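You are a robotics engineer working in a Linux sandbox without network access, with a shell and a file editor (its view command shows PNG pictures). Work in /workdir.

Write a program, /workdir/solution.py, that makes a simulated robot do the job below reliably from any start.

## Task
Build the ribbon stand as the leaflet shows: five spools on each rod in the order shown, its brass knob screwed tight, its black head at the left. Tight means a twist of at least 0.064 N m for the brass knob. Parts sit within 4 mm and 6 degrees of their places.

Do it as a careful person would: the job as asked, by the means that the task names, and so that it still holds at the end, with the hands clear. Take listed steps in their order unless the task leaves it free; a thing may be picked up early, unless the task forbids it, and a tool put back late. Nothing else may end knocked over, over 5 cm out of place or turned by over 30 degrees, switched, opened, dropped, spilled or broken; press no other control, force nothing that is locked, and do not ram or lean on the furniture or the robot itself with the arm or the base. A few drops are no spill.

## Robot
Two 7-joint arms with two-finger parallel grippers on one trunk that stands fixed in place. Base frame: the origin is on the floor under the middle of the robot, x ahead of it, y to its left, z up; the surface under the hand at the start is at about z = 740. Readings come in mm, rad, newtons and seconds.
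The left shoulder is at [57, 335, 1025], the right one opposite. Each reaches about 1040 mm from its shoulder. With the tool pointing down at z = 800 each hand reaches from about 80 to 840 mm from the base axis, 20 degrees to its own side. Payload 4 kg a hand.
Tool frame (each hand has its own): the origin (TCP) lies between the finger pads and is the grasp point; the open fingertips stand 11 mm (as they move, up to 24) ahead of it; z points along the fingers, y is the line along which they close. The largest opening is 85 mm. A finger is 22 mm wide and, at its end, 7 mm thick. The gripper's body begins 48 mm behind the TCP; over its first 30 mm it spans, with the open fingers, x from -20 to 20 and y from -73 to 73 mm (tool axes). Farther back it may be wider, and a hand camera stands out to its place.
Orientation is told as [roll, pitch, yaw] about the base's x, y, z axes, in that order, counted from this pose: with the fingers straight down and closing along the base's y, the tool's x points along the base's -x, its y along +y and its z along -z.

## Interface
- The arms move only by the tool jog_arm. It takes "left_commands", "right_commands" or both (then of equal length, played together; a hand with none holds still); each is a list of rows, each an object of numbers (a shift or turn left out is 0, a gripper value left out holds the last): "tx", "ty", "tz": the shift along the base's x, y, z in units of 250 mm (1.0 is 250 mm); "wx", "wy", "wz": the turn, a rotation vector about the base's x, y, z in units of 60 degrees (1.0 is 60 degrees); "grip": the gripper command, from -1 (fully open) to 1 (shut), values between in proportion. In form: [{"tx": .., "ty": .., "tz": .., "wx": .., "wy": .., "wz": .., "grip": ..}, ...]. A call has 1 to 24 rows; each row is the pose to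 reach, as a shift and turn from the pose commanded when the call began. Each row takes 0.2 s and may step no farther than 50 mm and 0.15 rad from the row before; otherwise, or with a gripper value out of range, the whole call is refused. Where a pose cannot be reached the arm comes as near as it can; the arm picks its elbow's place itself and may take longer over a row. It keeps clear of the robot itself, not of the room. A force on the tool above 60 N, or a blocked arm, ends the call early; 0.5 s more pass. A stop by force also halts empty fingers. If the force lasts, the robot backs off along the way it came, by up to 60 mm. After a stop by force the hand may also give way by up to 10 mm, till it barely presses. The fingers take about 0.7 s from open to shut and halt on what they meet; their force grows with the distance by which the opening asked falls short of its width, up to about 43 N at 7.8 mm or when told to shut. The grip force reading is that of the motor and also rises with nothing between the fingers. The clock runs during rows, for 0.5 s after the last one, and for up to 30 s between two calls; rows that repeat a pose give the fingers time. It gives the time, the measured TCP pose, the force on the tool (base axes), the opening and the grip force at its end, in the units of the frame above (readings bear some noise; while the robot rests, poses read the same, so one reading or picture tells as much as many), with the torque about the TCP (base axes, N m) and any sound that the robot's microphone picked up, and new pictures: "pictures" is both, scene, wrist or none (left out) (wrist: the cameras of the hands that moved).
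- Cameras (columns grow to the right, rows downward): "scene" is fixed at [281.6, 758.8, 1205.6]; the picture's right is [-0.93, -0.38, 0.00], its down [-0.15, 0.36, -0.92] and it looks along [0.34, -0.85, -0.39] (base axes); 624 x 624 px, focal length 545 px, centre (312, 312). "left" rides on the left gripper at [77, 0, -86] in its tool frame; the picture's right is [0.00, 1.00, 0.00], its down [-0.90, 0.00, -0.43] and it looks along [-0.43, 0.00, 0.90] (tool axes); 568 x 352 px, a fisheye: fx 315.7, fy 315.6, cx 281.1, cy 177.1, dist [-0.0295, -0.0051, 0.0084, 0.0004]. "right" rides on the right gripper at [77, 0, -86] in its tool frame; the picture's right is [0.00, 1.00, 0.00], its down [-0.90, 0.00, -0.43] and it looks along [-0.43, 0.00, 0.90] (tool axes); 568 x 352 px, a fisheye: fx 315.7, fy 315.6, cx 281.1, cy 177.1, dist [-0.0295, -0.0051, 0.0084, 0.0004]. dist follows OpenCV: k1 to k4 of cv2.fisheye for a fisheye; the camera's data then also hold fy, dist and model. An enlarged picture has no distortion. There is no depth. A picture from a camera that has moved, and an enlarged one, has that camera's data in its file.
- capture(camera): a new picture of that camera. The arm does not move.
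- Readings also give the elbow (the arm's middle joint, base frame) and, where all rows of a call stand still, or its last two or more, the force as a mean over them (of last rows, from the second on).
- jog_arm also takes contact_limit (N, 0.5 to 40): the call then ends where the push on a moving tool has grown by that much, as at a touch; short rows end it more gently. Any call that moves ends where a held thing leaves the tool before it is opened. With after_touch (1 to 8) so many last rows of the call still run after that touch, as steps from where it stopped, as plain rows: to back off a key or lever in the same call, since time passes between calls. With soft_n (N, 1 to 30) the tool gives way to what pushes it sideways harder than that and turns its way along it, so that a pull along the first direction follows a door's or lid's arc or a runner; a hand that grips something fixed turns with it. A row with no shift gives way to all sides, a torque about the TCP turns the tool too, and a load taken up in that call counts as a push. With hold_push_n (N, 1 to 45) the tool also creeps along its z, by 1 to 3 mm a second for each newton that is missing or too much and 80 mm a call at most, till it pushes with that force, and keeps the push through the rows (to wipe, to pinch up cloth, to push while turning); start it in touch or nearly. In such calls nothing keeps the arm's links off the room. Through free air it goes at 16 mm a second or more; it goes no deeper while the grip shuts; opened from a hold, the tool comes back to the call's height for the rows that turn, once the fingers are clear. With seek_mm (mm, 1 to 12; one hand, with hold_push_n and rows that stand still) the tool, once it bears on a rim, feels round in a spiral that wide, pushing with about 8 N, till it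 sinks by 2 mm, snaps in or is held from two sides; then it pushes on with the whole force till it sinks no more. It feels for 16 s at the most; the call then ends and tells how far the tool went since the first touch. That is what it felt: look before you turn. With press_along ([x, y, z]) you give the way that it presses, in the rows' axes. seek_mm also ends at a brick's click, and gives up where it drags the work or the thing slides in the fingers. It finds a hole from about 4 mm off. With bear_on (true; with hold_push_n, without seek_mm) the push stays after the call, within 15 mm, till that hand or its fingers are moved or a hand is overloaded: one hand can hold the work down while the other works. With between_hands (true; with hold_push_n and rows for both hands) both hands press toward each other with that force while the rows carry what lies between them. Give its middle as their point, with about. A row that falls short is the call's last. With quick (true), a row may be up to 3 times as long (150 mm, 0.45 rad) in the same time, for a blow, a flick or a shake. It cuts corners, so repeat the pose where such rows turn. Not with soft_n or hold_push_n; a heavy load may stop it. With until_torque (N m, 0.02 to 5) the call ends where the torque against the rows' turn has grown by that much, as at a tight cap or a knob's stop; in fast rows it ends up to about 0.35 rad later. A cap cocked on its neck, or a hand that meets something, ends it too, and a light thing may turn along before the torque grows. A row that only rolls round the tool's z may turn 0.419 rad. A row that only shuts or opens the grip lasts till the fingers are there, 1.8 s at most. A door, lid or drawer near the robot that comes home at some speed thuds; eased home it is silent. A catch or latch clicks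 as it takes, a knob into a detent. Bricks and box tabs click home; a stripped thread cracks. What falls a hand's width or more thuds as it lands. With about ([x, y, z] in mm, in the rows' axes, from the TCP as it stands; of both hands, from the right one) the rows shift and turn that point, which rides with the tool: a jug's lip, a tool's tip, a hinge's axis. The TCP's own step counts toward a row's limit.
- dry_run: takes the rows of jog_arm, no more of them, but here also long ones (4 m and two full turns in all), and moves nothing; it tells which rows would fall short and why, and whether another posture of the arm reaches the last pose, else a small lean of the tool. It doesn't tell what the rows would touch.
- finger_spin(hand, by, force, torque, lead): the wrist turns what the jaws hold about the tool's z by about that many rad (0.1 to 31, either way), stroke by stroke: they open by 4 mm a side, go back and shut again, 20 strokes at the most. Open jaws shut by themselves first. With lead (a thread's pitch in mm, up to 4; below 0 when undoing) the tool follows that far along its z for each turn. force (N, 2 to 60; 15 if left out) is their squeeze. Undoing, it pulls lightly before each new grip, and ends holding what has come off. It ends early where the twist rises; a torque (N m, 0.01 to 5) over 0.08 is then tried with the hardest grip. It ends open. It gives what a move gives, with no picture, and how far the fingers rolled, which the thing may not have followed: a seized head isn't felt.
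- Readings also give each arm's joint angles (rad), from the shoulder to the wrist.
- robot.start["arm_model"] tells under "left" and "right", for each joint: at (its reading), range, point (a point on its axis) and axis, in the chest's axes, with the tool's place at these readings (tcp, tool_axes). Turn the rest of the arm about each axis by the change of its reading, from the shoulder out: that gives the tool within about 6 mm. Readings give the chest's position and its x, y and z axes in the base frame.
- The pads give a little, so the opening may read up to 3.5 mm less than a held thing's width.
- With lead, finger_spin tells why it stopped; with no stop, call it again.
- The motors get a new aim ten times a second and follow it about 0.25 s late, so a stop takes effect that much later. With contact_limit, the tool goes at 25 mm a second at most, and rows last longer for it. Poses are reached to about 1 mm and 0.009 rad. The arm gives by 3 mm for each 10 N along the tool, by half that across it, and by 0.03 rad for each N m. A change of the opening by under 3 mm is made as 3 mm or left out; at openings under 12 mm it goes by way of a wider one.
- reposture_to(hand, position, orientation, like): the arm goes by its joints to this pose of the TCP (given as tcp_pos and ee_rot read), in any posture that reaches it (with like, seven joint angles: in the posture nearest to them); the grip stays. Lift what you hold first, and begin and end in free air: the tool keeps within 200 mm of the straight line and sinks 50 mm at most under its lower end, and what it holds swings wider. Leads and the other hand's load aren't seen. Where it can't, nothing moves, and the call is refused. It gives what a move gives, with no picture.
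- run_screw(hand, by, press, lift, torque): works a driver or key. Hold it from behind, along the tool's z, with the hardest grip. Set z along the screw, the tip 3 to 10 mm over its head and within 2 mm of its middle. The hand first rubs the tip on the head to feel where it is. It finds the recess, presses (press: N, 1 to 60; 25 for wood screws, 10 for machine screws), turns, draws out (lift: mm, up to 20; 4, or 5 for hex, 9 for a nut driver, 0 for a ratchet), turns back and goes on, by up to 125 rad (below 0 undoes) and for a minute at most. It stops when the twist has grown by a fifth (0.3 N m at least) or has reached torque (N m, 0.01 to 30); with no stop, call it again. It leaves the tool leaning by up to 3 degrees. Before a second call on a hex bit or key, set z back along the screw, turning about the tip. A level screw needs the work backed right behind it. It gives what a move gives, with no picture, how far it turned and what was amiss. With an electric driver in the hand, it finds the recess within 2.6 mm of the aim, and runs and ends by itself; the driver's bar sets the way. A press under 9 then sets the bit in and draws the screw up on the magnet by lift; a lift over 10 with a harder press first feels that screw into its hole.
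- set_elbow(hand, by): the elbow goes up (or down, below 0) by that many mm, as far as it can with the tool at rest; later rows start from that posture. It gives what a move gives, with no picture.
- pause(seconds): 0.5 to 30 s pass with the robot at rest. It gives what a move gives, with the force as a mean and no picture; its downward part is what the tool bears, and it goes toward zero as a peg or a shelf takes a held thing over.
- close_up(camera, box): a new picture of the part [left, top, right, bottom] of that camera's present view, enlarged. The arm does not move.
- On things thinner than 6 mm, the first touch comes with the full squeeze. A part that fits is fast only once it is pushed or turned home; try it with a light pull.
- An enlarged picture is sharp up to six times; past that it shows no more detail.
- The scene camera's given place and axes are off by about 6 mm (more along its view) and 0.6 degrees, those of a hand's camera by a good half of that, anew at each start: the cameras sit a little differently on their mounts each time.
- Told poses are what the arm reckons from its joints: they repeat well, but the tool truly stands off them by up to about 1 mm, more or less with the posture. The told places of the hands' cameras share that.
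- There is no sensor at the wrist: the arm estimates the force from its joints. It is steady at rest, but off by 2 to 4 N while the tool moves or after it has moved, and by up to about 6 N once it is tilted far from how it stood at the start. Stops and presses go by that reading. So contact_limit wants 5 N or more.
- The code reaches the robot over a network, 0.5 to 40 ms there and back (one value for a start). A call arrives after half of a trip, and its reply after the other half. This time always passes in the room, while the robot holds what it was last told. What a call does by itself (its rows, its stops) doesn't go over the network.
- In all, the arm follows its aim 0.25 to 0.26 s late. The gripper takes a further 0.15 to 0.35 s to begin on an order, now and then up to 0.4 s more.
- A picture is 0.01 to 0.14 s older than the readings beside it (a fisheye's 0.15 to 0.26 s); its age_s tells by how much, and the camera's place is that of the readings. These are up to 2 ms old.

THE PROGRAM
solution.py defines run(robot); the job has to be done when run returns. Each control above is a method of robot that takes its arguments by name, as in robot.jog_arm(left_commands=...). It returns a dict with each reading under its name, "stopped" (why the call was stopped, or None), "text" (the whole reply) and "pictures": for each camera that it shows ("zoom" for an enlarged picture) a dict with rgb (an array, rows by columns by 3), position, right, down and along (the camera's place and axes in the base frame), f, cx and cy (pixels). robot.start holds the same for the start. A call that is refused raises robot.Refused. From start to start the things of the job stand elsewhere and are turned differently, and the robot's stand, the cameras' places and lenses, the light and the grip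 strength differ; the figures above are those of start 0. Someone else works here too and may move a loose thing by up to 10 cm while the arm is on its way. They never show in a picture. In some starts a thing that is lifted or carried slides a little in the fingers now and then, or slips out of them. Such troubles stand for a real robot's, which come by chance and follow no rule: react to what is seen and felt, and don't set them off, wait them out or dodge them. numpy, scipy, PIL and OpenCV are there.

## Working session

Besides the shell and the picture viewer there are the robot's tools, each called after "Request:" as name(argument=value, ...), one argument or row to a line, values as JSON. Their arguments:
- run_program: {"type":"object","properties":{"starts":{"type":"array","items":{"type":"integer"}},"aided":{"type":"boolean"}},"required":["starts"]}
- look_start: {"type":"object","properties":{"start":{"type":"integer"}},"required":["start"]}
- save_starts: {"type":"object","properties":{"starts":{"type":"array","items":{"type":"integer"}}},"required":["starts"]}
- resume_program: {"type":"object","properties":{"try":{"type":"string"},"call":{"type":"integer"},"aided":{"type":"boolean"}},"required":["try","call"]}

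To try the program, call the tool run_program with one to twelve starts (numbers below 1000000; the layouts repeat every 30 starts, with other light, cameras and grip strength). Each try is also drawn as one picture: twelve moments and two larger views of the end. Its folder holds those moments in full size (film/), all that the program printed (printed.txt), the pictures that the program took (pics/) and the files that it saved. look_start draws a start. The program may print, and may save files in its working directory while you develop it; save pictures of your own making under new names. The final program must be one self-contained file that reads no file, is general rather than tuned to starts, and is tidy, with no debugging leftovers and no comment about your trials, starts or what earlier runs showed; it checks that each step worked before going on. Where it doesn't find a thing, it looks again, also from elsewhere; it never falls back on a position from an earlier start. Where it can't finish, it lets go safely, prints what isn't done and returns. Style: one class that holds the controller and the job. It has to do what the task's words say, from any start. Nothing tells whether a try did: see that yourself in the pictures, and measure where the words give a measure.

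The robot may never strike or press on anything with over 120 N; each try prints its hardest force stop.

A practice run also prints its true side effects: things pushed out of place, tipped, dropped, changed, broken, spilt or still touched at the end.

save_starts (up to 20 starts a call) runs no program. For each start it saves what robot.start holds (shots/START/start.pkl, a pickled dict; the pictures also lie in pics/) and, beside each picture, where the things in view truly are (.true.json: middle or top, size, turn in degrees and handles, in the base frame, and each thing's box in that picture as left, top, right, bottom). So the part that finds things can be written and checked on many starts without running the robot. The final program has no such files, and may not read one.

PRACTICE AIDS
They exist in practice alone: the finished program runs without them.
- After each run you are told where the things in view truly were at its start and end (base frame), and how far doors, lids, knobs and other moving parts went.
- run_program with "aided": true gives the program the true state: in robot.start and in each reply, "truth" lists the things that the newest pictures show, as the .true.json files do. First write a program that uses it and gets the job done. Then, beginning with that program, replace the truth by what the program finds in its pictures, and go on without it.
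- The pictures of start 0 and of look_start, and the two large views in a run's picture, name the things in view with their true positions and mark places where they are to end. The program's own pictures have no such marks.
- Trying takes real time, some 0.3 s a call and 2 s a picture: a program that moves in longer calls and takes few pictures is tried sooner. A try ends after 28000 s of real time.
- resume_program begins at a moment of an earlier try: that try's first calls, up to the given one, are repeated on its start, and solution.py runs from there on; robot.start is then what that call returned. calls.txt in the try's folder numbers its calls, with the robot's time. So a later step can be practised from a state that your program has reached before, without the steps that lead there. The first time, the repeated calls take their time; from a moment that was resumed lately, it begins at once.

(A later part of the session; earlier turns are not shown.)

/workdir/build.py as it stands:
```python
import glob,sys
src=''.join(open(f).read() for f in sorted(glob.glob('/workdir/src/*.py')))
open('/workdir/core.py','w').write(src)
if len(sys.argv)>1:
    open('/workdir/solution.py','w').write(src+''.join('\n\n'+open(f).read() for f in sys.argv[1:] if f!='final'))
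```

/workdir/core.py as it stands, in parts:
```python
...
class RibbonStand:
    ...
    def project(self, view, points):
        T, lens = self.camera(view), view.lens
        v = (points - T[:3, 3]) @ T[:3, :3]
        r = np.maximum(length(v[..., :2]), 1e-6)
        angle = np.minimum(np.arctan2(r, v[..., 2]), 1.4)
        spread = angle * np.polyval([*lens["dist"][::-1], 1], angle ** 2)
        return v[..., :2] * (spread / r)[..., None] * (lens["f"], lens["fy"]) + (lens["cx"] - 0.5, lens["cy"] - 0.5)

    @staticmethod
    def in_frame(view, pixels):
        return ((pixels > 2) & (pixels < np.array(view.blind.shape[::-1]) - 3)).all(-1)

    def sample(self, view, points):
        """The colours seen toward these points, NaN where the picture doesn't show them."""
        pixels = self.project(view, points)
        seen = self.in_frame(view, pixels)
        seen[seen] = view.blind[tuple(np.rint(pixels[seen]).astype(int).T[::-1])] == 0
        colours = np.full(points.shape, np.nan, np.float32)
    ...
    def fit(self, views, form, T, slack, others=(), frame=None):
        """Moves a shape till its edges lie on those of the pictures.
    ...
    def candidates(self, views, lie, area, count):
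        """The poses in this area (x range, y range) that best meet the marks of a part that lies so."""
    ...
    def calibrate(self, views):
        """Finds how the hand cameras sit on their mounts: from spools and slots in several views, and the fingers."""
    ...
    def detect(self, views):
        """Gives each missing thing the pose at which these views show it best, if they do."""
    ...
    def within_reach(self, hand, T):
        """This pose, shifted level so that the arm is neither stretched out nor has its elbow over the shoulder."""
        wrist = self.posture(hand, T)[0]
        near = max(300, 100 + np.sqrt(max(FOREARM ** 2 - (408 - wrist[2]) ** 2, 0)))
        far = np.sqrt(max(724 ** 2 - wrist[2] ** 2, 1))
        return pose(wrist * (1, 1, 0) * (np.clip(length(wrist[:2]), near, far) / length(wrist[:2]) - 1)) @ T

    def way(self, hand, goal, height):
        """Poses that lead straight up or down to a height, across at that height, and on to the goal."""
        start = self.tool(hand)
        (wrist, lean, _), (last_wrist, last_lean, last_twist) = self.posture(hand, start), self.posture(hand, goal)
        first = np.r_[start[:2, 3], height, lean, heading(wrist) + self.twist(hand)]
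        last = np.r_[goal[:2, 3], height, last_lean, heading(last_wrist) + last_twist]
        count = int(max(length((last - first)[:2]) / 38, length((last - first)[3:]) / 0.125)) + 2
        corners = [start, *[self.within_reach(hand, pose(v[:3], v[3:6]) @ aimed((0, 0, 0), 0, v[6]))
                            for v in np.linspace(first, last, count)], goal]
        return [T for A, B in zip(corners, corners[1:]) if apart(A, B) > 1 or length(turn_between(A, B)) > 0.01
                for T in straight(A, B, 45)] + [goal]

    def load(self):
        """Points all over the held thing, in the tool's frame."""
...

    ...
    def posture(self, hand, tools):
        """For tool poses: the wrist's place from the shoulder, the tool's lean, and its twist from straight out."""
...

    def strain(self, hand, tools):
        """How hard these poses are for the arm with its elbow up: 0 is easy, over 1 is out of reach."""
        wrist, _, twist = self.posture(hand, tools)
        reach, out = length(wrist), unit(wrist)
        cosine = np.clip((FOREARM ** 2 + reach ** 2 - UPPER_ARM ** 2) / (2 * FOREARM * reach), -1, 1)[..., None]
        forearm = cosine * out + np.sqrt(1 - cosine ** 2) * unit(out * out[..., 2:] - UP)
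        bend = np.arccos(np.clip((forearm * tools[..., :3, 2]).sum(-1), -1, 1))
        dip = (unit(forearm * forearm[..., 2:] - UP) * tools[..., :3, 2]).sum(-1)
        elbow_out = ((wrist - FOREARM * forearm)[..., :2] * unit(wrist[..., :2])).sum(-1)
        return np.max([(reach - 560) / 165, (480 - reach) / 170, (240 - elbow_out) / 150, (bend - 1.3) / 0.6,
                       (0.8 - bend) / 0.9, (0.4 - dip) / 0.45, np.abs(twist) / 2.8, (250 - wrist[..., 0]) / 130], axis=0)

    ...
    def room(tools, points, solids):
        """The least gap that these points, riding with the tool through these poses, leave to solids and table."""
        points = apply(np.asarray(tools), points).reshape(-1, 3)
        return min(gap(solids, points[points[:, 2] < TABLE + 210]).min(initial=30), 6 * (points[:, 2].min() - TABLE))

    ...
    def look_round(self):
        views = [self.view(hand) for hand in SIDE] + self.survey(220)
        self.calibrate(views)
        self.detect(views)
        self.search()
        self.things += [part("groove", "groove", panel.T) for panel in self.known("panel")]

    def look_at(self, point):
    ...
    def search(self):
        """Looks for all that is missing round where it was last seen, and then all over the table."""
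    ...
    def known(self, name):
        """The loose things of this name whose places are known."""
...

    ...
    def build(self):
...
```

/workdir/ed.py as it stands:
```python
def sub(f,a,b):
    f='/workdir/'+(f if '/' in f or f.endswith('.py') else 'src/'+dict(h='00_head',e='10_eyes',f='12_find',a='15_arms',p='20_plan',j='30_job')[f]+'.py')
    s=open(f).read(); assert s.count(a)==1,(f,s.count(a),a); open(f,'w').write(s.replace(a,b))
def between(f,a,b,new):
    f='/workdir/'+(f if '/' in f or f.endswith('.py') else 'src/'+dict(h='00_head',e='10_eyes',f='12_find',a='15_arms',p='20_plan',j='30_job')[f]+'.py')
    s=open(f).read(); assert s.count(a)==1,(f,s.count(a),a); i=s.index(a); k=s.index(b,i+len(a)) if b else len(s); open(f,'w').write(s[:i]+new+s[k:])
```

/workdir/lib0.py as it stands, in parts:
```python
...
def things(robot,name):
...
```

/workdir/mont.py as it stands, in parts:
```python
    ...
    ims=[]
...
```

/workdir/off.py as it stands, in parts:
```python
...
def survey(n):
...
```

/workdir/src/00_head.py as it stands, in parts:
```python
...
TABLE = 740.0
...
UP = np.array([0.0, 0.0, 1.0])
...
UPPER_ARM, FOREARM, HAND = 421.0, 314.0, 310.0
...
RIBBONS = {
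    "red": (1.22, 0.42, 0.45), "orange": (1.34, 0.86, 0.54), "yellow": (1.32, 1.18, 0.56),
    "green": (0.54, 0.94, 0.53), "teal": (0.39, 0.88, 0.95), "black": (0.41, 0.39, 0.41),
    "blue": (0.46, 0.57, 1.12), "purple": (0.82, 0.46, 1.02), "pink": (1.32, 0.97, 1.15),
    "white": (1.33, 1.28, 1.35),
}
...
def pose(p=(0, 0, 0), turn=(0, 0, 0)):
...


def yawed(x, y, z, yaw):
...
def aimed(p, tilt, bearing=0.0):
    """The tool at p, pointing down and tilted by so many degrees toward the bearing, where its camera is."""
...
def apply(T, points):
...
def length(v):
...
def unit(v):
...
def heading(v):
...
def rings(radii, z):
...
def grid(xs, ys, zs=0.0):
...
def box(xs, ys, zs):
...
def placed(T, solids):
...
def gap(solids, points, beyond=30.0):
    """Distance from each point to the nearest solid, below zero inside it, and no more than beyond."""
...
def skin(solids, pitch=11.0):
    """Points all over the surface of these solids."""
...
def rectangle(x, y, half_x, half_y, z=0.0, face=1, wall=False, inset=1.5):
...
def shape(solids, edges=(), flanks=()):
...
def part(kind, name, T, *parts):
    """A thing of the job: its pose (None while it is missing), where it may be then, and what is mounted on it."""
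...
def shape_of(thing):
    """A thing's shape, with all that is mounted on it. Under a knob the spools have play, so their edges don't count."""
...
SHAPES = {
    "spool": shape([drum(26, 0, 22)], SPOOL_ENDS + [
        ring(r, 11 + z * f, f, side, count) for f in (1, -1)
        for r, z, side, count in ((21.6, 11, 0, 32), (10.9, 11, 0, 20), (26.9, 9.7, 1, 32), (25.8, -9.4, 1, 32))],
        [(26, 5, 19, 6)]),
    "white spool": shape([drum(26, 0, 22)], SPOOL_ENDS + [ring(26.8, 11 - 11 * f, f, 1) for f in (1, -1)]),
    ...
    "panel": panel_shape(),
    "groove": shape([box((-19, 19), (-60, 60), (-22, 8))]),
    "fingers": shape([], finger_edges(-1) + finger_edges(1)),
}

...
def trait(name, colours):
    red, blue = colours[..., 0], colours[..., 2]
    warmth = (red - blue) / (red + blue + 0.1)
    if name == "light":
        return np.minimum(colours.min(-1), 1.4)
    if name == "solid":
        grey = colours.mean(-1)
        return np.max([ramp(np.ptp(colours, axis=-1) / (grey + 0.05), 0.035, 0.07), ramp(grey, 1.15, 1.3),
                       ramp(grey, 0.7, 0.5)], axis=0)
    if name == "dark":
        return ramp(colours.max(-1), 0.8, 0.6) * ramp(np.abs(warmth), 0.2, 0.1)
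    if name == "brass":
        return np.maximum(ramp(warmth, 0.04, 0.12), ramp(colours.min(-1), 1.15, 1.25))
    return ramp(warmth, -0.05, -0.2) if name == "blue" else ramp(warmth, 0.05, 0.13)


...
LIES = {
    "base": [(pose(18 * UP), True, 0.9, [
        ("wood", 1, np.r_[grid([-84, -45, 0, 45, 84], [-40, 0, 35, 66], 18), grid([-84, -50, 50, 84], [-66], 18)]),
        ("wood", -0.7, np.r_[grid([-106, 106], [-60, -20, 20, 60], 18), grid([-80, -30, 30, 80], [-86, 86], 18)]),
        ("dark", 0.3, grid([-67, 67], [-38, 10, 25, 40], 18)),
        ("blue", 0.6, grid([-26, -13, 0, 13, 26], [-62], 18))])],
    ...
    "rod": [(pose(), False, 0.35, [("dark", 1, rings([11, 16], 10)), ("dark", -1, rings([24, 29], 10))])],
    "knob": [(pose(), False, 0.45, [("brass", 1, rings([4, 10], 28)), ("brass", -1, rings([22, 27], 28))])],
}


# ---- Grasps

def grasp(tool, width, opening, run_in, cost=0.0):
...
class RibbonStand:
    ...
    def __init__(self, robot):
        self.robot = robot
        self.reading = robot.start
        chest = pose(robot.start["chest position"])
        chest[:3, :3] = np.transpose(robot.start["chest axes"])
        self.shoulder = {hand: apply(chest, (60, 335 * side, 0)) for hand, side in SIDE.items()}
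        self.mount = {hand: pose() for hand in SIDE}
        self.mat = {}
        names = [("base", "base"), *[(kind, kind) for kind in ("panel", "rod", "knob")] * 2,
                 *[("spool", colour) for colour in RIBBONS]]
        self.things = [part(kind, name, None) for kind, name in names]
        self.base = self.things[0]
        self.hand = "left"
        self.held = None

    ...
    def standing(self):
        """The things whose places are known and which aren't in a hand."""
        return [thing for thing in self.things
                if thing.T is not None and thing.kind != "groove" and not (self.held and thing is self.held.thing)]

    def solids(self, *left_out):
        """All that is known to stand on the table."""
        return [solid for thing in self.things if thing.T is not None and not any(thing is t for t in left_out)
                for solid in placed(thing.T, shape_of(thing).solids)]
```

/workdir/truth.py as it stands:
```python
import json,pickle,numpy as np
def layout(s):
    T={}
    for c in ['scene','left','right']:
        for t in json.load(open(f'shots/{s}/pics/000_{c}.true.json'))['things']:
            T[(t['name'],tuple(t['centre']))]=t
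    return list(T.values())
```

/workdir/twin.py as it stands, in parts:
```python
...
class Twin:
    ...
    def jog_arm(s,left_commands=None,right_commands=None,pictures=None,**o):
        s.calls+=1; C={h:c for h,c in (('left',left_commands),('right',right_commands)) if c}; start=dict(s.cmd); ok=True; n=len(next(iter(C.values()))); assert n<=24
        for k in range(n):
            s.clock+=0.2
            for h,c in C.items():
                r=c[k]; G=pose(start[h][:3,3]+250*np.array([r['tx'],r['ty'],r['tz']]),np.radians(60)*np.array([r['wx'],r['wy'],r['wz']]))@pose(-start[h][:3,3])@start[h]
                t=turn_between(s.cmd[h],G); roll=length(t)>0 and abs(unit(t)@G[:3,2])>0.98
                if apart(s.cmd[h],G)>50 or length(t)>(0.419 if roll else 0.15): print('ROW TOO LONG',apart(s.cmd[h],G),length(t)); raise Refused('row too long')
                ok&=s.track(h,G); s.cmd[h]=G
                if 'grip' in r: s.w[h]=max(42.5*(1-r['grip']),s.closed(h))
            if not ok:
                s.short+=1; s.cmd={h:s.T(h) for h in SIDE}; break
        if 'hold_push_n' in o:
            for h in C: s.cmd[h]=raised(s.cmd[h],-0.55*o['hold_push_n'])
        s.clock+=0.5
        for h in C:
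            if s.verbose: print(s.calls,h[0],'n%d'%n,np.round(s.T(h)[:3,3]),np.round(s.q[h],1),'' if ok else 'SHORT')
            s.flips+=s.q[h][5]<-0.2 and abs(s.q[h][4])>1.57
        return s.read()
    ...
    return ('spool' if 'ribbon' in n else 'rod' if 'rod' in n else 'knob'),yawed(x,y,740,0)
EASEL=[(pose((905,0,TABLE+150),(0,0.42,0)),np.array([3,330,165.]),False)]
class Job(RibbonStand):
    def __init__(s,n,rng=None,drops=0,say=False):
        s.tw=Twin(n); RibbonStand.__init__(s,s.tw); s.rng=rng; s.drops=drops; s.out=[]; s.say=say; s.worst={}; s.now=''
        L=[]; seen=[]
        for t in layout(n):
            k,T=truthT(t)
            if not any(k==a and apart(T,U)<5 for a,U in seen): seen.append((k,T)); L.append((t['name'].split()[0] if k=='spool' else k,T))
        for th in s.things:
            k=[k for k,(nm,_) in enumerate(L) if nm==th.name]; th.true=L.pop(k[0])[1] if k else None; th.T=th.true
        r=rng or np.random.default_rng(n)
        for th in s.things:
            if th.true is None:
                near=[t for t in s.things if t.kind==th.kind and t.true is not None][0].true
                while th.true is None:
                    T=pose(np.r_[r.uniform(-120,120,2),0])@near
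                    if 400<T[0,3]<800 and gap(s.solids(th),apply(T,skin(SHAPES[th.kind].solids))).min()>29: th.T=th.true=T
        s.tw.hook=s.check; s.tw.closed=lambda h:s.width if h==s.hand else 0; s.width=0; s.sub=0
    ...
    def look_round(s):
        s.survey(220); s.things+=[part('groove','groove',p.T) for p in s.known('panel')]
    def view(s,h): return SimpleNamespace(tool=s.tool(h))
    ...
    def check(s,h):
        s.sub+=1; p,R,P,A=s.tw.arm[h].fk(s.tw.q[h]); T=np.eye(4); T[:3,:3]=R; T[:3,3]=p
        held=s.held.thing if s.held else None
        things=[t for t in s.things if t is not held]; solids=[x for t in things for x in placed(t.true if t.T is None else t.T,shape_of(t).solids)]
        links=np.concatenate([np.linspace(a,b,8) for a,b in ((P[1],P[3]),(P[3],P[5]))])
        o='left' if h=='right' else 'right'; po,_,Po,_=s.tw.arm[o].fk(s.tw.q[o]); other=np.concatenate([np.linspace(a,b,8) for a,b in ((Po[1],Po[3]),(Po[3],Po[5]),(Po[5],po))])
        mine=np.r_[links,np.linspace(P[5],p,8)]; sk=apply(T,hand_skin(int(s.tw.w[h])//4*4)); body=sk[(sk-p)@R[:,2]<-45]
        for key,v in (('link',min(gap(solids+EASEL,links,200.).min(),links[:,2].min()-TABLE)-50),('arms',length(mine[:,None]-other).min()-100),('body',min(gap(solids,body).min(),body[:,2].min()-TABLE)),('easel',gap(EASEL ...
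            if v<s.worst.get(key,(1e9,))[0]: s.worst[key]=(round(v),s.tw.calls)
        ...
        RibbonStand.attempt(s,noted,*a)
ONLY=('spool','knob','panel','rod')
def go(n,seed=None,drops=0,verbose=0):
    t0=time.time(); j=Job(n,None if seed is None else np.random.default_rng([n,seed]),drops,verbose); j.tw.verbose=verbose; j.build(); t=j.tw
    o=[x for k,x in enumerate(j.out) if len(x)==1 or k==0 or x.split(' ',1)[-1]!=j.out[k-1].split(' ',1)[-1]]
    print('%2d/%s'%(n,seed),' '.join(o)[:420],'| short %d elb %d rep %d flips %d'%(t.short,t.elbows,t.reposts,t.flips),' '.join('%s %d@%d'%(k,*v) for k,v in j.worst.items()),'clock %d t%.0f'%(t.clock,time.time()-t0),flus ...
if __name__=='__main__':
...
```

View /workdir/v/a.png

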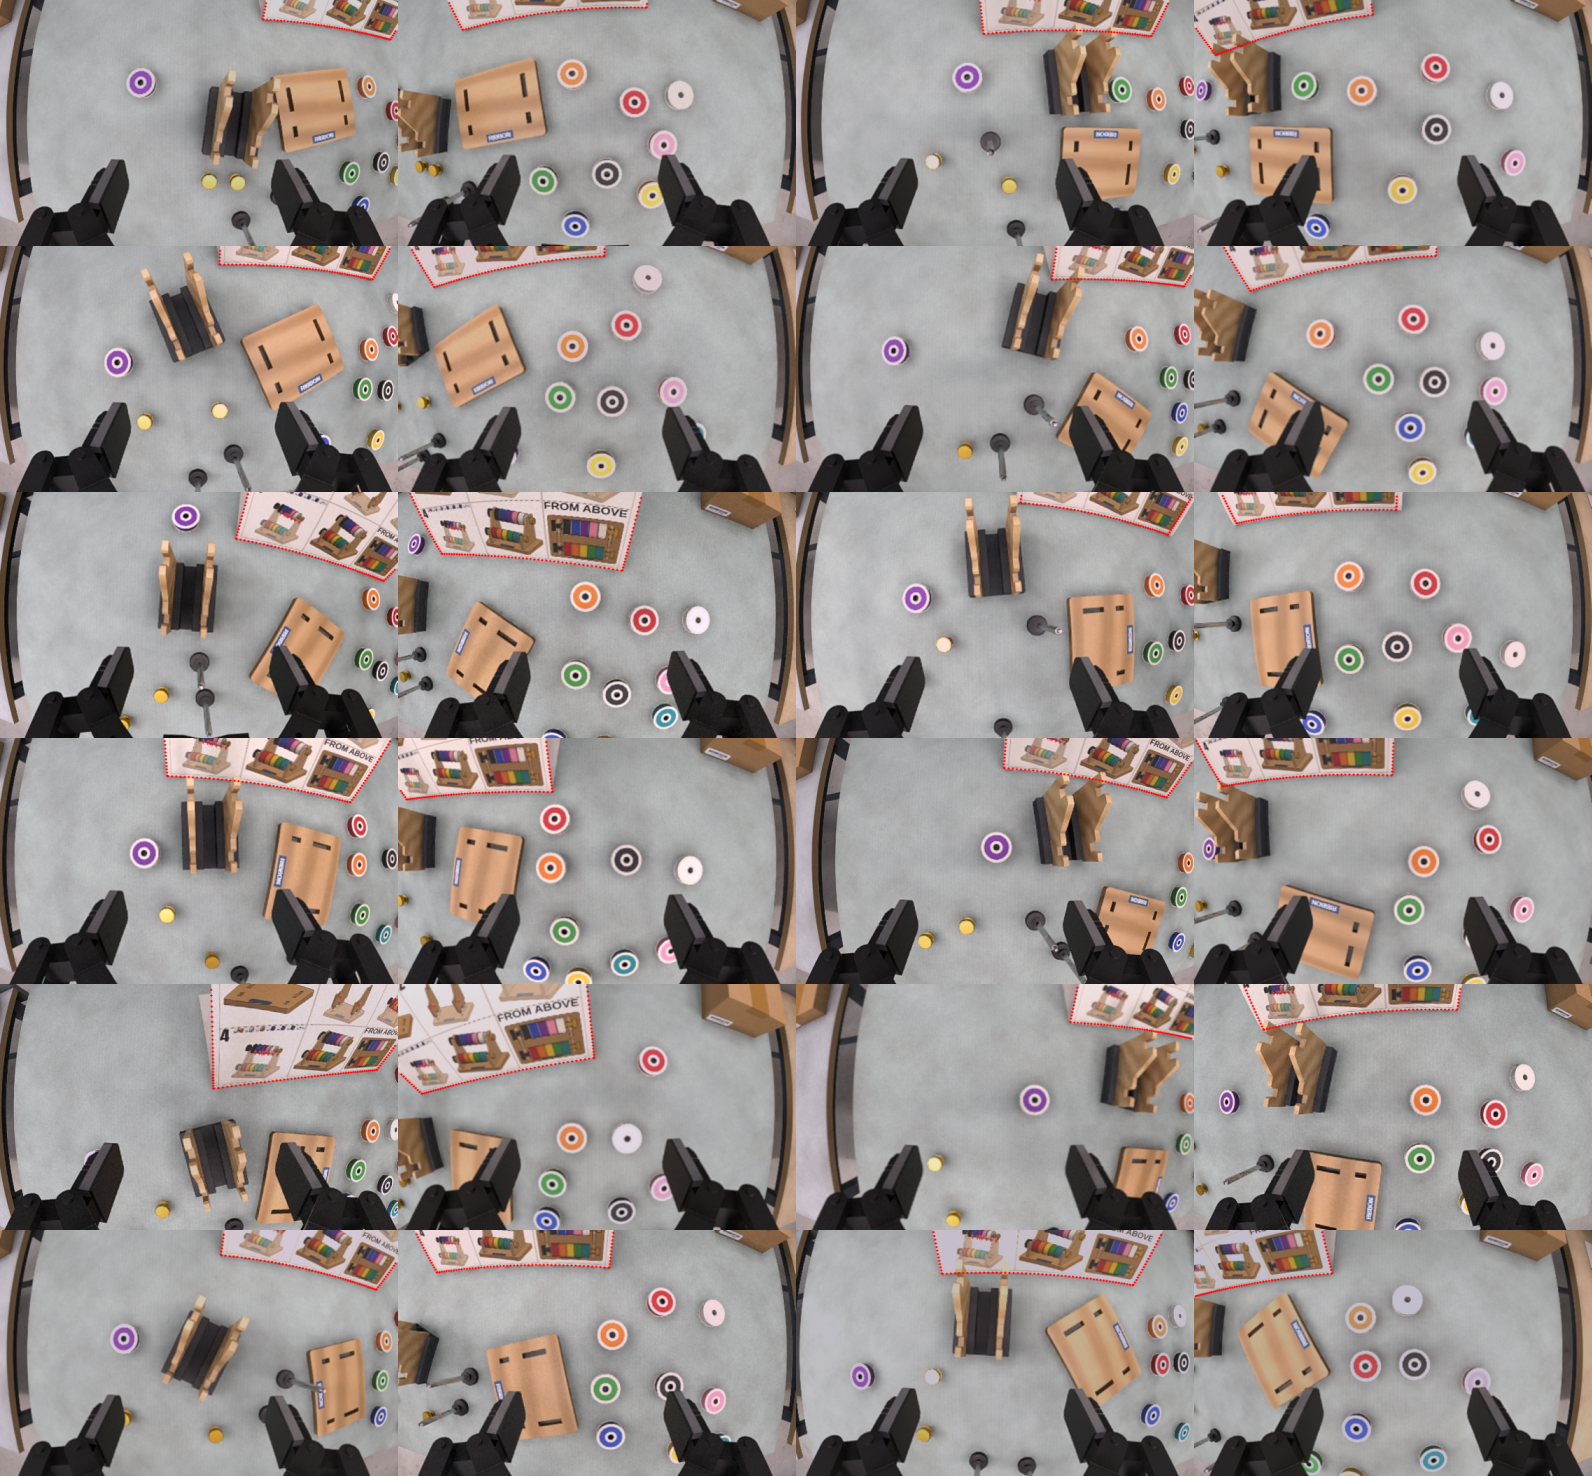

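```bash
cd /workdir; cp -r src src_v3; python3 - <<'E'
from ed import *
sub('h','''    "groove": shape([box((-19, 19), (-60, 60), (-22, 8))]),
''','''    "groove": shape([box((-19, 19), (-60, 60), (-22, 8))]),
    "leaflet": shape([box((-148, 148), (-210, 210), (-80, 0))], [rectangle(0, 0, 148, 210, inset=10)]),
''')
sub('h','''    "knob": [(pose(), False, 0.45, [("brass", 1, rings([4, 10], 28)), ("brass", -1, rings([22, 27], 28))])],
''','''    "knob": [(pose(), False, 0.45, [("brass", 1, rings([4, 10], 28)), ("brass", -1, rings([22, 27], 28))])],
    "leaflet": [(pose((74, 0, 131), (0, -np.pi / 3, 0)), True, 0.3, [
        ("solid", weight, np.concatenate([grid([0.58 * z - ahead], ys, z) for z in (20, 60)]))
        for weight, ahead, ys in ((1, 0, range(-190, 191, 20)), (-0.5, 0, (-240, -225, 225, 240)),
                                  (-0.5, 25, range(-190, 191, 20)))])],
''')
sub('h','''        self.base = self.things[0]
''','''        self.base = self.things[0]
        self.fixtures = []
''')
sub('h','''        return [thing for thing in self.things
                if thing.T is not None and thing.kind != "groove" and not (self.held and thing is self.held.thing)]''',
'''        return [thing for thing in self.things if thing.T is not None and not (self.held and thing is self.held.thing)]''')
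sub('h','''        return [solid for thing in self.things if thing.T is not None and not any(thing is t for t in left_out)
                for solid in placed(thing.T, shape_of(thing).solids)]''',
'''        things = [thing for thing in self.things if thing.T is not None and not any(thing is t for t in left_out)]
        return self.fixtures + [solid for thing in things for solid in placed(thing.T, shape_of(thing).solids)]''')
sub('j','''        self.detect(views)
        self.search()
        self.things += [part("groove", "groove", panel.T) for panel in self.known("panel")]
''','''        for T in self.candidates(views, LIES["leaflet"][0], ((650, 1000), (-350, 350)), 1):
            T, _ = self.fit(views, SHAPES["leaflet"], T, (15, 15, 0, 0, 0, 0.06), frame=pose((T @ (-148, 0, 0, 1))[:3]))
            self.fixtures += placed(T, SHAPES["leaflet"].solids)
        self.detect(views)
        self.search()
        for panel in self.known("panel"):
            self.fixtures += placed(panel.T, SHAPES["groove"].solids)
''')
sub('p','TABLE + 210]','TABLE + 290]')
E
cat > t19.py <<'E'
from off import *
R={}
for n in [0,1,2,3,4,5,6,8,9,10,13,14]:
    o,V=survey(n); o.calibrate(V); t0=time.time()
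    C=o.candidates(V,LIES['leaflet'][0],((650,1000),(-350,350)),2); T=C[0]; t1=time.time()-t0
    F,sh=o.fit(V,SHAPES['leaflet'],T,(15,15,0,0,0,0.06),frame=pose((T @ (-148, 0, 0, 1))[:3])); R[n]=F
    print(n,apply(T,(-148,0,0)),apply(F,(-148,0,0)),round(np.degrees(heading(F[:3,0])),1),round(sh,2),round(t1,1))
pickle.dump(R,open('leaflets.pkl','wb'))
E
python3 t19.py
```

```text
0 [ 902.   -143.    742.83] [ 912.33 -125.7   742.83] 3.6 0.79 1.4
1 [875.    22.   742.83] [879.45  24.74 742.83] 6.1 0.7 1.9
2 [890.   -29.   742.83] [901.48 -31.05 742.83] 3.8 0.75 1.5
3 [ 884.   -119.    742.83] [ 886.33 -103.8   742.83] 7.6 0.76 1.4
4 [788.   -65.   742.83] [798.89 -63.28 742.83] -8.6 0.82 1.3
5 [893.   -53.   742.83] [905.67 -40.16 742.83] -2.6 0.77 1.2
6 [821.    55.   742.83] [829.57  68.09 742.83] -4.2 0.78 1.2
8 [848.   -20.   742.83] [854.45 -14.58 742.83] -2.6 0.81 1.1
9 [743.    -2.   742.83] [744.45 -16.39 742.83] 8.0 0.82 1.2
10 [ 863.   -137.    742.83] [ 870.37 -146.23  742.83] 3.5 0.69 1.5
13 [851.   -35.   742.83] [866.3  -38.8  742.83] -4.3 0.79 1.5
14 [899.    97.   742.83] [915.18  89.41 742.83] -161.4 0.43 1.3
```

```bash
cd /workdir; python3 - <<'E'
from ed import *
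sub('h','''    if name == "solid":''','''    if name.endswith("thing"):''')
sub('h','''("solid", weight, np.concatenate''','''("thing", weight, np.concatenate''')
sub('j','''        for T in self.candidates(views, LIES["leaflet"][0], ((650, 1000), (-350, 350)), 1):
            T, _ = self.fit(views, SHAPES["leaflet"], T, (15, 15, 0, 0, 0, 0.06), frame=pose((T @ (-148, 0, 0, 1))[:3]))
            self.fixtures += placed(T, SHAPES["leaflet"].solids)
''','''        self.find_leaflet(views)
''')
sub('f','''    @staticmethod
    def lies(thing):''','''    def find_leaflet(self, views):
        """Notes where the leaflet leans behind the parts, so that the hands keep off it."""
        fits = [self.fit(views, SHAPES["leaflet"], T, (18, 18, 0, 0, 0, 0.06), frame=pose(apply(T, (-148, 0, 0))))
                for T in self.candidates(views, LIES["leaflet"][0], ((650, 1000), (-350, 350)), 8) if T[0, 0] > 0]
        if fits:
            self.fixtures += placed(self.best(fits)[0], SHAPES["leaflet"].solids)

    @staticmethod
    def lies(thing):''')
E
cat > t19.py <<'E'
from off import *
R={}
for n in [0,1,2,3,4,5,6,8,9,10,13,14]:
    o,V=survey(n); o.calibrate(V); t0=time.time(); b=o.best; S=[]
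    def best(f): S.append([round(x[1],2) for x in f]); return b(f)
    o.best=best
    o.find_leaflet(V); F=o.fixtures[0][0]@pose((0,0,40)); R[n]=F
    print(n,apply(F,(-148,0,0)),round(np.degrees(heading(F[:3,0])),1),np.array(S),round(time.time()-t0,1))
pickle.dump(R,open('leaflets.pkl','wb'))
E
python3 t19.py
```

```text
0 [ 912.32 -125.71  742.83] 3.6 [[0.8  0.8  0.47]] 1.7
1 [879.44  24.74 742.83] 6.1 [[0.7  0.6  0.64 0.29 0.44]] 1.9
2 [901.49 -30.92 742.83] 3.8 [[0.75 0.75 0.42 0.42]] 1.9
3 [ 886.33 -103.77  742.83] 7.6 [[0.76 0.76 0.55 0.64 0.35]] 1.7
4 [798.89 -63.29 742.83] -8.6 [[0.82 0.67 0.49 0.82 0.41 0.4  0.35 0.46]] 2.2
5 [905.96 -33.26 742.83] -2.7 [[0.74 0.74 0.69 0.47 0.55 0.59]] 1.8
6 [829.57  68.1  742.83] -4.2 [[0.79 0.79 0.24 0.32 0.78 0.52]] 2.0
8 [854.45 -14.58 742.83] -2.6 [[0.81 0.66 0.81 0.49 0.29 0.22 0.23]] 2.3
9 [744.46 -16.42 742.83] 8.1 [[0.82 0.82 0.38 0.51 0.39]] 2.0
10 [ 870.37 -146.23  742.83] 3.5 [[0.7  0.47 0.69 0.3  0.27 0.28]] 1.9
13 [866.31 -38.81 742.83] -4.3 [[0.79 0.79 0.61 0.46 0.63]] 1.9
14 [837.37 109.39 742.83] 0.0 [[0.72 0.72 0.21 0.16 0.24 0.21 0.19]] 1.9
```

```bash
cd /workdir; python3 - <<'E'
from ed import *
between('p','    def strain(self','    @staticmethod\n    def room','''    def forearm(self, hand, tools):
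        """With the elbow up: the forearm's direction, and how far the tool bends away from it and down from it."""
        wrist = self.posture(hand, tools)[0]
        reach, out, along = length(wrist), unit(wrist), tools[..., :3, 2]
        cosine = np.clip((FOREARM ** 2 + reach ** 2 - UPPER_ARM ** 2) / (2 * FOREARM * reach), -1, 1)[..., None]
        forearm = cosine * out + np.sqrt(1 - cosine ** 2) * unit(out * out[..., 2:] - UP)
        bend = np.arccos(np.clip((forearm * along).sum(-1), -1, 1))
        return forearm, bend, (unit(forearm * forearm[..., 2:] - UP) * along).sum(-1)

    def strain(self, hand, tools):
        """How hard these poses are for the arm with its elbow up: 0 is easy, over 1 is out of reach."""
        (wrist, _, twist), (forearm, bend, dip) = self.posture(hand, tools), self.forearm(hand, tools)
        reach = length(wrist)
        elbow_out = ((wrist - FOREARM * forearm)[..., :2] * unit(wrist[..., :2])).sum(-1)
        return np.max([(reach - 560) / 165, (480 - reach) / 170, (240 - elbow_out) / 150, (bend - 1.3) / 0.6,
                       (0.8 - bend) / 0.9, (0.4 - dip) / 0.45, np.abs(twist) / 2.8, (250 - wrist[..., 0]) / 130], axis=0)

''')
sub('a','''    def way(self, hand, goal, height):''','''    def waypoint(self, hand, place, lean, bearing):
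        """A pose within reach near this place. It leans less where the wrist would else be straight and flip over."""
        for share in np.linspace(1, 0, 11):
            T = self.within_reach(hand, pose(place, share * lean) @ aimed((0, 0, 0), 0, bearing))
            _, bend, dip = self.forearm(hand, T)
            if dip + 0.5 * np.sin(bend) > 0.75:
                break
        return T

    def way(self, hand, goal, height):''')
sub('a','''        corners = [start, *[self.within_reach(hand, pose(v[:3], v[3:6]) @ aimed((0, 0, 0), 0, v[6]))
                            for v in np.linspace(first, last, count)], goal]
''','''        corners = [start, *[self.waypoint(hand, v[:3], v[3:6], v[6]) for v in np.linspace(first, last, count)], goal]
''')
sub('twin.py','''EASEL=[(pose((905,0,TABLE+150),(0,0.42,0)),np.array([3,330,165.]),False)]
''','''LEAF=pickle.load(open('leaflets.pkl','rb'))
for n,(x,y) in {7:(840,0),11:(850,20),12:(880,0),15:(880,-50),16:(850,-20),17:(880,-120),18:(880,-80),19:(870,-90)}.items(): LEAF[n]=pose((x,y,TABLE))@LIES['leaflet'][0][0]
''')
sub('twin.py','''        for th in s.things:
            k=[k for''','''        W=pose()
        if rng is not None and VARY:
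            W=pose((600,0,0))@yawed(*rng.uniform(-25,25,2),0,rng.uniform(-.06,.06))@pose((-600,0,0))
            sp=[k for k,(nm,_) in enumerate(L) if nm in RIBBONS]; names=rng.permutation([L[k][0] for k in sp])
            if rng.random()<.3:
                for k,nm in zip(sp,names): L[k]=(str(nm),L[k][1])
            for k,(nm,T) in enumerate(L):
                if nm=='base':
                    others=[x for n2,U in L if n2!='base' for x in placed(U,SHAPES['spool' if n2 in RIBBONS else n2].solids+(SHAPES['groove'].solids if n2=='panel' else []))]
                    for _ in range(50):
                        U=T@yawed(*rng.uniform(-15,15,2),0,rng.uniform(0,6.3))
                        if gap(others,apply(U,skin(SHAPES['base'].solids))).min()>12: L[k]=(nm,U); break
            L=[(nm,W@T) for nm,T in L]
        s.easel=placed(W@LEAF[n],SHAPES['leaflet'].solids)
        for th in s.things:
            k=[k for''')
sub('twin.py',"s.things+=[part('groove','groove',p.T) for p in s.known('panel')]","s.fixtures=s.easel+[x for p in s.known('panel') for x in placed(p.T,SHAPES['groove'].solids)]")
sub('twin.py',"solids=[x for t in things","solids=s.fixtures[1:]+[x for t in things")
sub('twin.py',"gap(solids+EASEL","gap(solids+s.easel")
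sub('twin.py',"gap(EASEL,sk","gap(s.easel,sk")
sub('twin.py',"ONLY=('spool'","VARY=1\nONLY=('spool'")
sub('twin.py',"s.flips+=s.q[h][5]<-0.2 and abs(s.q[h][4])>1.57","s.flips+=s.q[h][5]<-0.2 and abs(s.q[h][4])>1.57")
sub('twin.py',"(('link',min(","(('q6',100*s.tw.q[h][5]),('link',min(")
sub('twin.py',"' '.join(o)[:420]","''.join(x if len(x)==1 else ' '+x+' ' for x in o)[:300]")
E
cat > tw.sh <<'E'
#!/bin/bash
cd /workdir; python3 build.py; export NB=1 OMP_NUM_THREADS=1 OPENBLAS_NUM_THREADS=1
printf '%s\n' "$@" | xargs -P2 -n3 python3 twin.py | cut -c1-${W:-330}
E
chmod +x tw.sh; ./tw.sh $(seq 0 19)
```

```text
 0/None llrrrrrlllllrrlr | short 0 elb 3 rep 0 flips 0 q6 25@170 link 51@140 arms 146@138 body 16@49 easel 100@1 clock 591 t12
 3/None  pan:r2.5  bas:l0.6 lrrrrrlrrrlrrlr | short 0 elb 1 rep 0 flips 0 q6 33@48 link 68@165 arms 11@152 body 16@20 easel 98@52 clock 637 t14
 4/None llrrrrllrrrllrlr | short 0 elb 1 rep 0 flips 0 q6 23@191 link 88@183 arms -2@146 body 11@156 easel 20@182 clock 626 t12
 1/None  bas:r0.4 llrrrrrlrrllrrll | short 0 elb 3 rep 0 flips 0 q6 27@47 link 76@151 arms 56@165 body 11@159 easel 69@189 clock 641 t15
 5/None l pan:r2.4 rrrrrlrrrlrrll | short 0 elb 0 rep 0 flips 0 q6 -112@141 link 51@143 arms 215@156 body 11@184 easel 100@1 clock 599 t12
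 2/None llrrrrrlrrrlrrlr | short 0 elb 3 rep 0 flips 0 q6 32@169 link 71@271 arms 200@75 body 16@27 easel 78@200 clock 606 t13
ROW TOO LONG 4.308943713595669 0.15293174451480146
Stopped, as the robot refused a move (no way). Not done: threading the blue spool, threading the purple spool, threading the pink spool, threading the white spool, starting the knob on the rear rod, tightening the knob on the rear rod, laying the rear rod into its notches.
 6/None llrrrrllrrr [167 the robot refused a move (row too long)] r [173 the robot refused a move (no way)] r [179 the robot refused a move (no way)] r [185 the robot refused a move (no way)] r [191 the robot refused a move (no way)] r [197 the robot refused a move (no way)] r [203 the robot refused a move  | short 19 elb 21 rep
 9/None rrrllllllrrrlllll | short 0 elb 2 rep 0 flips 0 q6 21@36 link 72@146 arms 77@207 body 5@145 easel 80@29 clock 622 t16
 7/None llrrrrrllrrlrrll | short 0 elb 0 rep 0 flips 0 q6 33@34 link 73@27 arms 123@41 body 15@65 easel 73@27 clock 582 t10
10/None rrrrrrrllrrrrrll | short 0 elb 5 rep 0 flips 0 q6 -78@145 link 35@142 arms 143@31 body 7@68 easel 100@1 clock 596 t11
 8/None  pan:r2.3 lrrrrrlrrrlrrlr | short 0 elb 2 rep 0 flips 0 q6 28@78 link 75@159 arms 52@275 body 15@83 easel 100@1 clock 628 t11
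11/None lrrrrrrllrrlrrll | short 0 elb 2 rep 0 flips 8 q6 -127@278 link 51@267 arms 118@43 body 14@191 easel 19@41 clock 601 t10
12/None lllrrrrlllrlrrll | short 0 elb 1 rep 0 flips 0 q6 21@149 link 64@154 arms 172@156 body 16@26 easel 100@1 clock 606 t10
15/None rrrrllrllrrlrrrl | short 0 elb 7 rep 0 flips 0 q6 25@62 link 51@154 arms -9@51 body 4@183 easel 79@48 clock 636 t12
13/None llrrrrrllrrlrrll | short 0 elb 2 rep 0 flips 0 q6 23@50 link 71@154 arms 177@169 body 11@214 easel 64@27 clock 609 t11
14/None  pan:r2.5  bas:l0.6 llllrrlllllrrll | short 0 elb 2 rep 0 flips 0 q6 21@47 link 64@58 arms 5@201 body 6@88 easel 71@21 clock 626 t12
16/None  bas:l0.6 r bas:r0.4 lrrrrrllrrrrrrr | short 0 elb 8 rep 0 flips 0 q6 -87@161 link 48@157 arms 144@46 body 6@227 easel 67@55 clock 635 t15
17/None rlrrrrrlllrlrrll | short 0 elb 2 rep 0 flips 0 q6 28@155 link 51@146 arms 126@34 body 4@200 easel 100@1 clock 621 t10
18/None rrrrrrrlrrrlrrll | short 0 elb 1 rep 0 flips 0 q6 17@141 link 51@144 arms 138@170 body 16@216 easel 87@203 clock 617 t10
19/None  bas:l0.5 llrrrrrllrrlrrll | short 0 elb 0 rep 0 flips 0 q6 21@43 link 69@161 arms 208@61 body 16@171 easel 45@45 clock 613 t10
```

```bash
cd /workdir; cat > tv.sh <<'E'
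#!/bin/bash
# tv.sh layout from to
NB=1 V=1 OMP_NUM_THREADS=1 python3 twin.py $1 | awk -v a=$2 -v b=$3 '/^[0-9]+ [lr] /{n=$1} n>=a&&n<=b' | cut -c1-140 | head -${4:-60}
E
chmod +x tv.sh; (echo 6; ./tv.sh 6 143 156; echo 5; ./tv.sh 5 138 146; echo 11; ./tv.sh 11 262 280) > /tmp/a.txt & (echo 10; ./tv.sh 10 139 149; echo 16; ./tv.sh 16 154 165;  echo 15; ./tv.sh 15 46 52) > /tmp/b.txt; wait; cat /tmp/a.txt /tmp/b.txt
```

```text
6
143 r n6 [469.   5. 830.] [-0.7  1.8 -1.2  2.   0.  -0.   1.9] 
144 r n1 [469.   5. 830.] [-0.7  1.8 -1.2  2.   0.  -0.   1.9] 
145 r n4 [469.   5. 875.] [-0.7  1.7 -1.3  2.1 -0.  -0.   1.9] 
146 r elbow [-0.4  1.2 -0.7  2.1  1.4 -0.7  0.2]
147 r n24 [649.  41. 968.] [ 0.7  1.   0.3  0.6  3.  -1.5 -0.7] 
148 r n6 [649.  41. 868.] [ 0.7  1.   0.3  0.8  3.  -1.2 -0.7] 
149 r n1 [649.  41. 868.] [ 0.7  1.   0.3  0.8  3.  -1.2 -0.7] 
150 r n2 [649.  41. 857.] [ 0.7  1.   0.3  0.8  3.  -1.2 -0.7] 
151 r n10 [649.  41. 812.] [ 0.7  1.1  0.3  0.9  3.  -1.1 -0.7] 
152 r n1 [649.  41. 812.] [ 0.7  1.1  0.3  0.9  3.  -1.1 -0.7] 
153 r n5 [640.  43. 866.] [ 0.7  1.   0.3  0.9  3.  -1.2 -0.7] 
## bla:r1.0
154 r n24 [ 662. -314.  806.] [-0.2  0.9  0.2  1.6  1.9 -0.9 -0.9] 
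155 r n1 [ 662. -314.  806.] [-0.2  0.9  0.2  1.6  1.9 -0.9 -0.9] 
156 r n6 [ 680. -282.  765.] [-0.2  1.   0.2  1.5  1.9 -0.9 -0.9] 
5
138 l n15 [458. 200. 958.] [ 0.3  0.4 -0.   1.7  0.   1.1  0. ] 
## fro:r1.1
139 l n12 [ 480.  520. 1010.] [-0.3  0.3  0.2  1.7 -0.2  1.1  0.6] 
140 r n24 [438. 145. 911.] [ 0.1  0.9 -0.9  2.1  0.1 -0.5  0.7] 
141 r n7 [438. 145. 832.] [-0.   1.5 -0.8  2.1  0.8 -1.1  0.8] 
142 r n6 [457. 196. 830.] [ 0.1  1.5 -0.8  1.9  0.7 -1.1  0.8] 
143 r n1 [457. 196. 830.] [ 0.1  1.5 -0.8  1.9  0.7 -1.1  0.8] 
144 r n4 [457. 196. 875.] [ 0.1  1.4 -0.9  2.   0.7 -1.   0.8] 
145 r n24 [617. -15. 942.] [ 0.2  0.8 -0.2  1.2 -0.6  1.   0.2] 
146 r n8 [638. -42. 867.] [ 0.2  0.9 -0.1  1.1 -0.5  1.1  0.1] 
11
262 l n5 [579. 159. 958.] [-0.1  0.8 -1.   1.2  0.6  1.4  2.2] 
263 l n15 [579. 159. 958.] [ 0.1  0.7 -0.3  1.2  0.2  1.3 -0.1] 
## rea:l0.6
264 l n24 [549. 210. 832.] [-1.2  2.  -1.3  2.   0.3  0.2  1.8] 
265 l n1 [549. 210. 832.] [-1.2  2.  -1.3  2.   0.3  0.2  1.8] 
266 l n6 [577. 162. 830.] [-1.1  2.  -1.3  1.9  0.3  0.1  1.8] 
267 l n1 [577. 162. 830.] [-1.1  2.  -1.3  1.9  0.3  0.1  1.8] 
268 l n4 [577. 162. 875.] [-1.1  1.9 -1.4  2.   0.2  0.1  1.7] 
269 l elbow [-1.   1.8 -1.2  2.  -1.2  0.2  3.1]
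270 l n24 [606.  61. 950.] [-0.6  1.6 -1.8  1.5 -2.3 -1.   2.6] 
271 l n7 [610.  45. 921.] [-0.5  1.6 -1.8  1.3 -2.3 -1.1  2.6] 
272 l n1 [610.  45. 921.] [-0.5  1.6 -1.8  1.3 -2.3 -1.1  2.6] 
273 l n2 [610.  45. 910.] [-0.5  1.6 -1.7  1.3 -2.3 -1.1  2.6] 
274 l n10 [610.  45. 865.] [-0.5  1.7 -1.7  1.3 -2.3 -1.   2.6] 
275 l n1 [610.  45. 865.] [-0.5  1.7 -1.7  1.3 -2.3 -1.   2.6] 
276 l n5 [616.  92. 892.] [-0.6  1.7 -1.8  1.3 -2.3 -1.1  2.7] 
277 l elbow [-0.5  1.4 -1.3  1.3 -3.  -1.   3.1]
278 l n16 [ 480.  520. 1010.] [-1.3  0.6 -1.3  1.6 -2.5 -1.2  3. ] 
11/None  pan:l1.4  pan:r1.3  red:r0.8  ora:r1.3  yel:r1.4  gre:r1.3  tea:r1.5  kno:l0.7  fro:l1.2  bla:r1.1  blu:r1.4  pur:l1.6  pin:r1.5  w
10
139 l n15 [563.  47. 958.] [ 0.5  0.7 -0.1  1.1  0.1  1.3 -0. ] 
## fro:l0.9
140 l n24 [533.  98. 832.] [-1.   2.  -1.3  2.1  0.3 -0.1  1.9] 
141 l n3 [533.  98. 832.] [-1.   2.  -1.3  2.1  0.3 -0.1  1.9] 
142 l n6 [561.  50. 830.] [-0.8  2.1 -1.3  2.   0.3 -0.2  1.9] 
143 l n1 [561.  50. 830.] [-0.8  2.1 -1.3  2.   0.3 -0.2  1.9] 
144 l n4 [561.  50. 875.] [-0.8  2.  -1.4  2.1  0.2 -0.3  1.8] 
145 l elbow [-0.6  1.5 -0.9  2.1  1.1 -0.7  0.6]
146 l n24 [ 496. -158.  935.] [ 0.6  0.9 -0.5  0.9  0.3  1.3 -0.8] 
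147 l n5 [ 496. -158.  868.] [ 0.6  1.  -0.5  1.   0.3  1.2 -0.8] 
148 l n1 [ 496. -158.  868.] [ 0.6  1.  -0.5  1.   0.3  1.2 -0.8] 
149 l n2 [ 496. -158.  857.] [ 0.6  1.  -0.5  1.   0.3  1.1 -0.8] 
16
154 l n5 [581.  95. 958.] [-0.   0.9 -1.1  1.1  0.8  1.5  2.1] 
155 l n15 [581.  95. 958.] [ 0.2  0.8 -0.6  1.1  0.4  1.4 -0.2] 
## fro:l0.5
156 l n24 [552. 146. 832.] [-1.1  2.  -1.3  2.   1.   0.1  1.2] 
157 l n2 [552. 146. 832.] [-1.1  2.  -1.3  2.   1.   0.1  1.2] 
158 l n6 [579.  98. 830.] [-0.9  2.  -1.3  2.   0.9 -0.1  1.1] 
159 l n1 [579.  98. 830.] [-0.9  2.  -1.3  2.   0.9 -0.1  1.1] 
160 l n4 [579.  98. 875.] [-0.9  1.9 -1.3  2.   0.9 -0.1  1.1] 
161 l elbow [-0.6  1.4 -0.8  2.   1.3 -0.8  0.3]
162 l n24 [601. -60. 867.] [ 0.4  1.  -0.8  1.3  1.3  1.2 -0.1] 
163 l n3 [601. -60. 867.] [ 0.4  1.  -0.8  1.3  1.3  1.2 -0.1] 
164 l n1 [601. -60. 867.] [ 0.4  1.  -0.8  1.3  1.3  1.2 -0.1] 
165 l n2 [601. -60. 856.] [ 0.4  1.  -0.8  1.3  1.3  1.2 -0.1] 
15
46 r n3 [ 739. -187.  806.] [-0.5  1.3 -1.1  1.3  0.7  0.6  0.7] 
47 r n6 [ 757. -155.  765.] [-0.5  1.4 -1.1  1.3  0.7  0.5  0.7] 
48 r n1 [ 757. -155.  765.] [-0.5  1.4 -1.1  1.3  0.7  0.5  0.7] 
49 r n4 [ 757. -155.  810.] [-0.5  1.3 -1.1  1.3  0.7  0.6  0.7] 
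50 r elbow [-0.   1.  -0.1  1.3 -1.   0.7  1.8]
51 r n24 [370. 202. 929.] [ 1.6  1.2  1.2  0.7 -0.4  1.7 -1.6] 
52 r n1 [370. 202. 929.] [ 1.6  1.2  1.2  0.7 -0.4  1.7 -1.6] 
```

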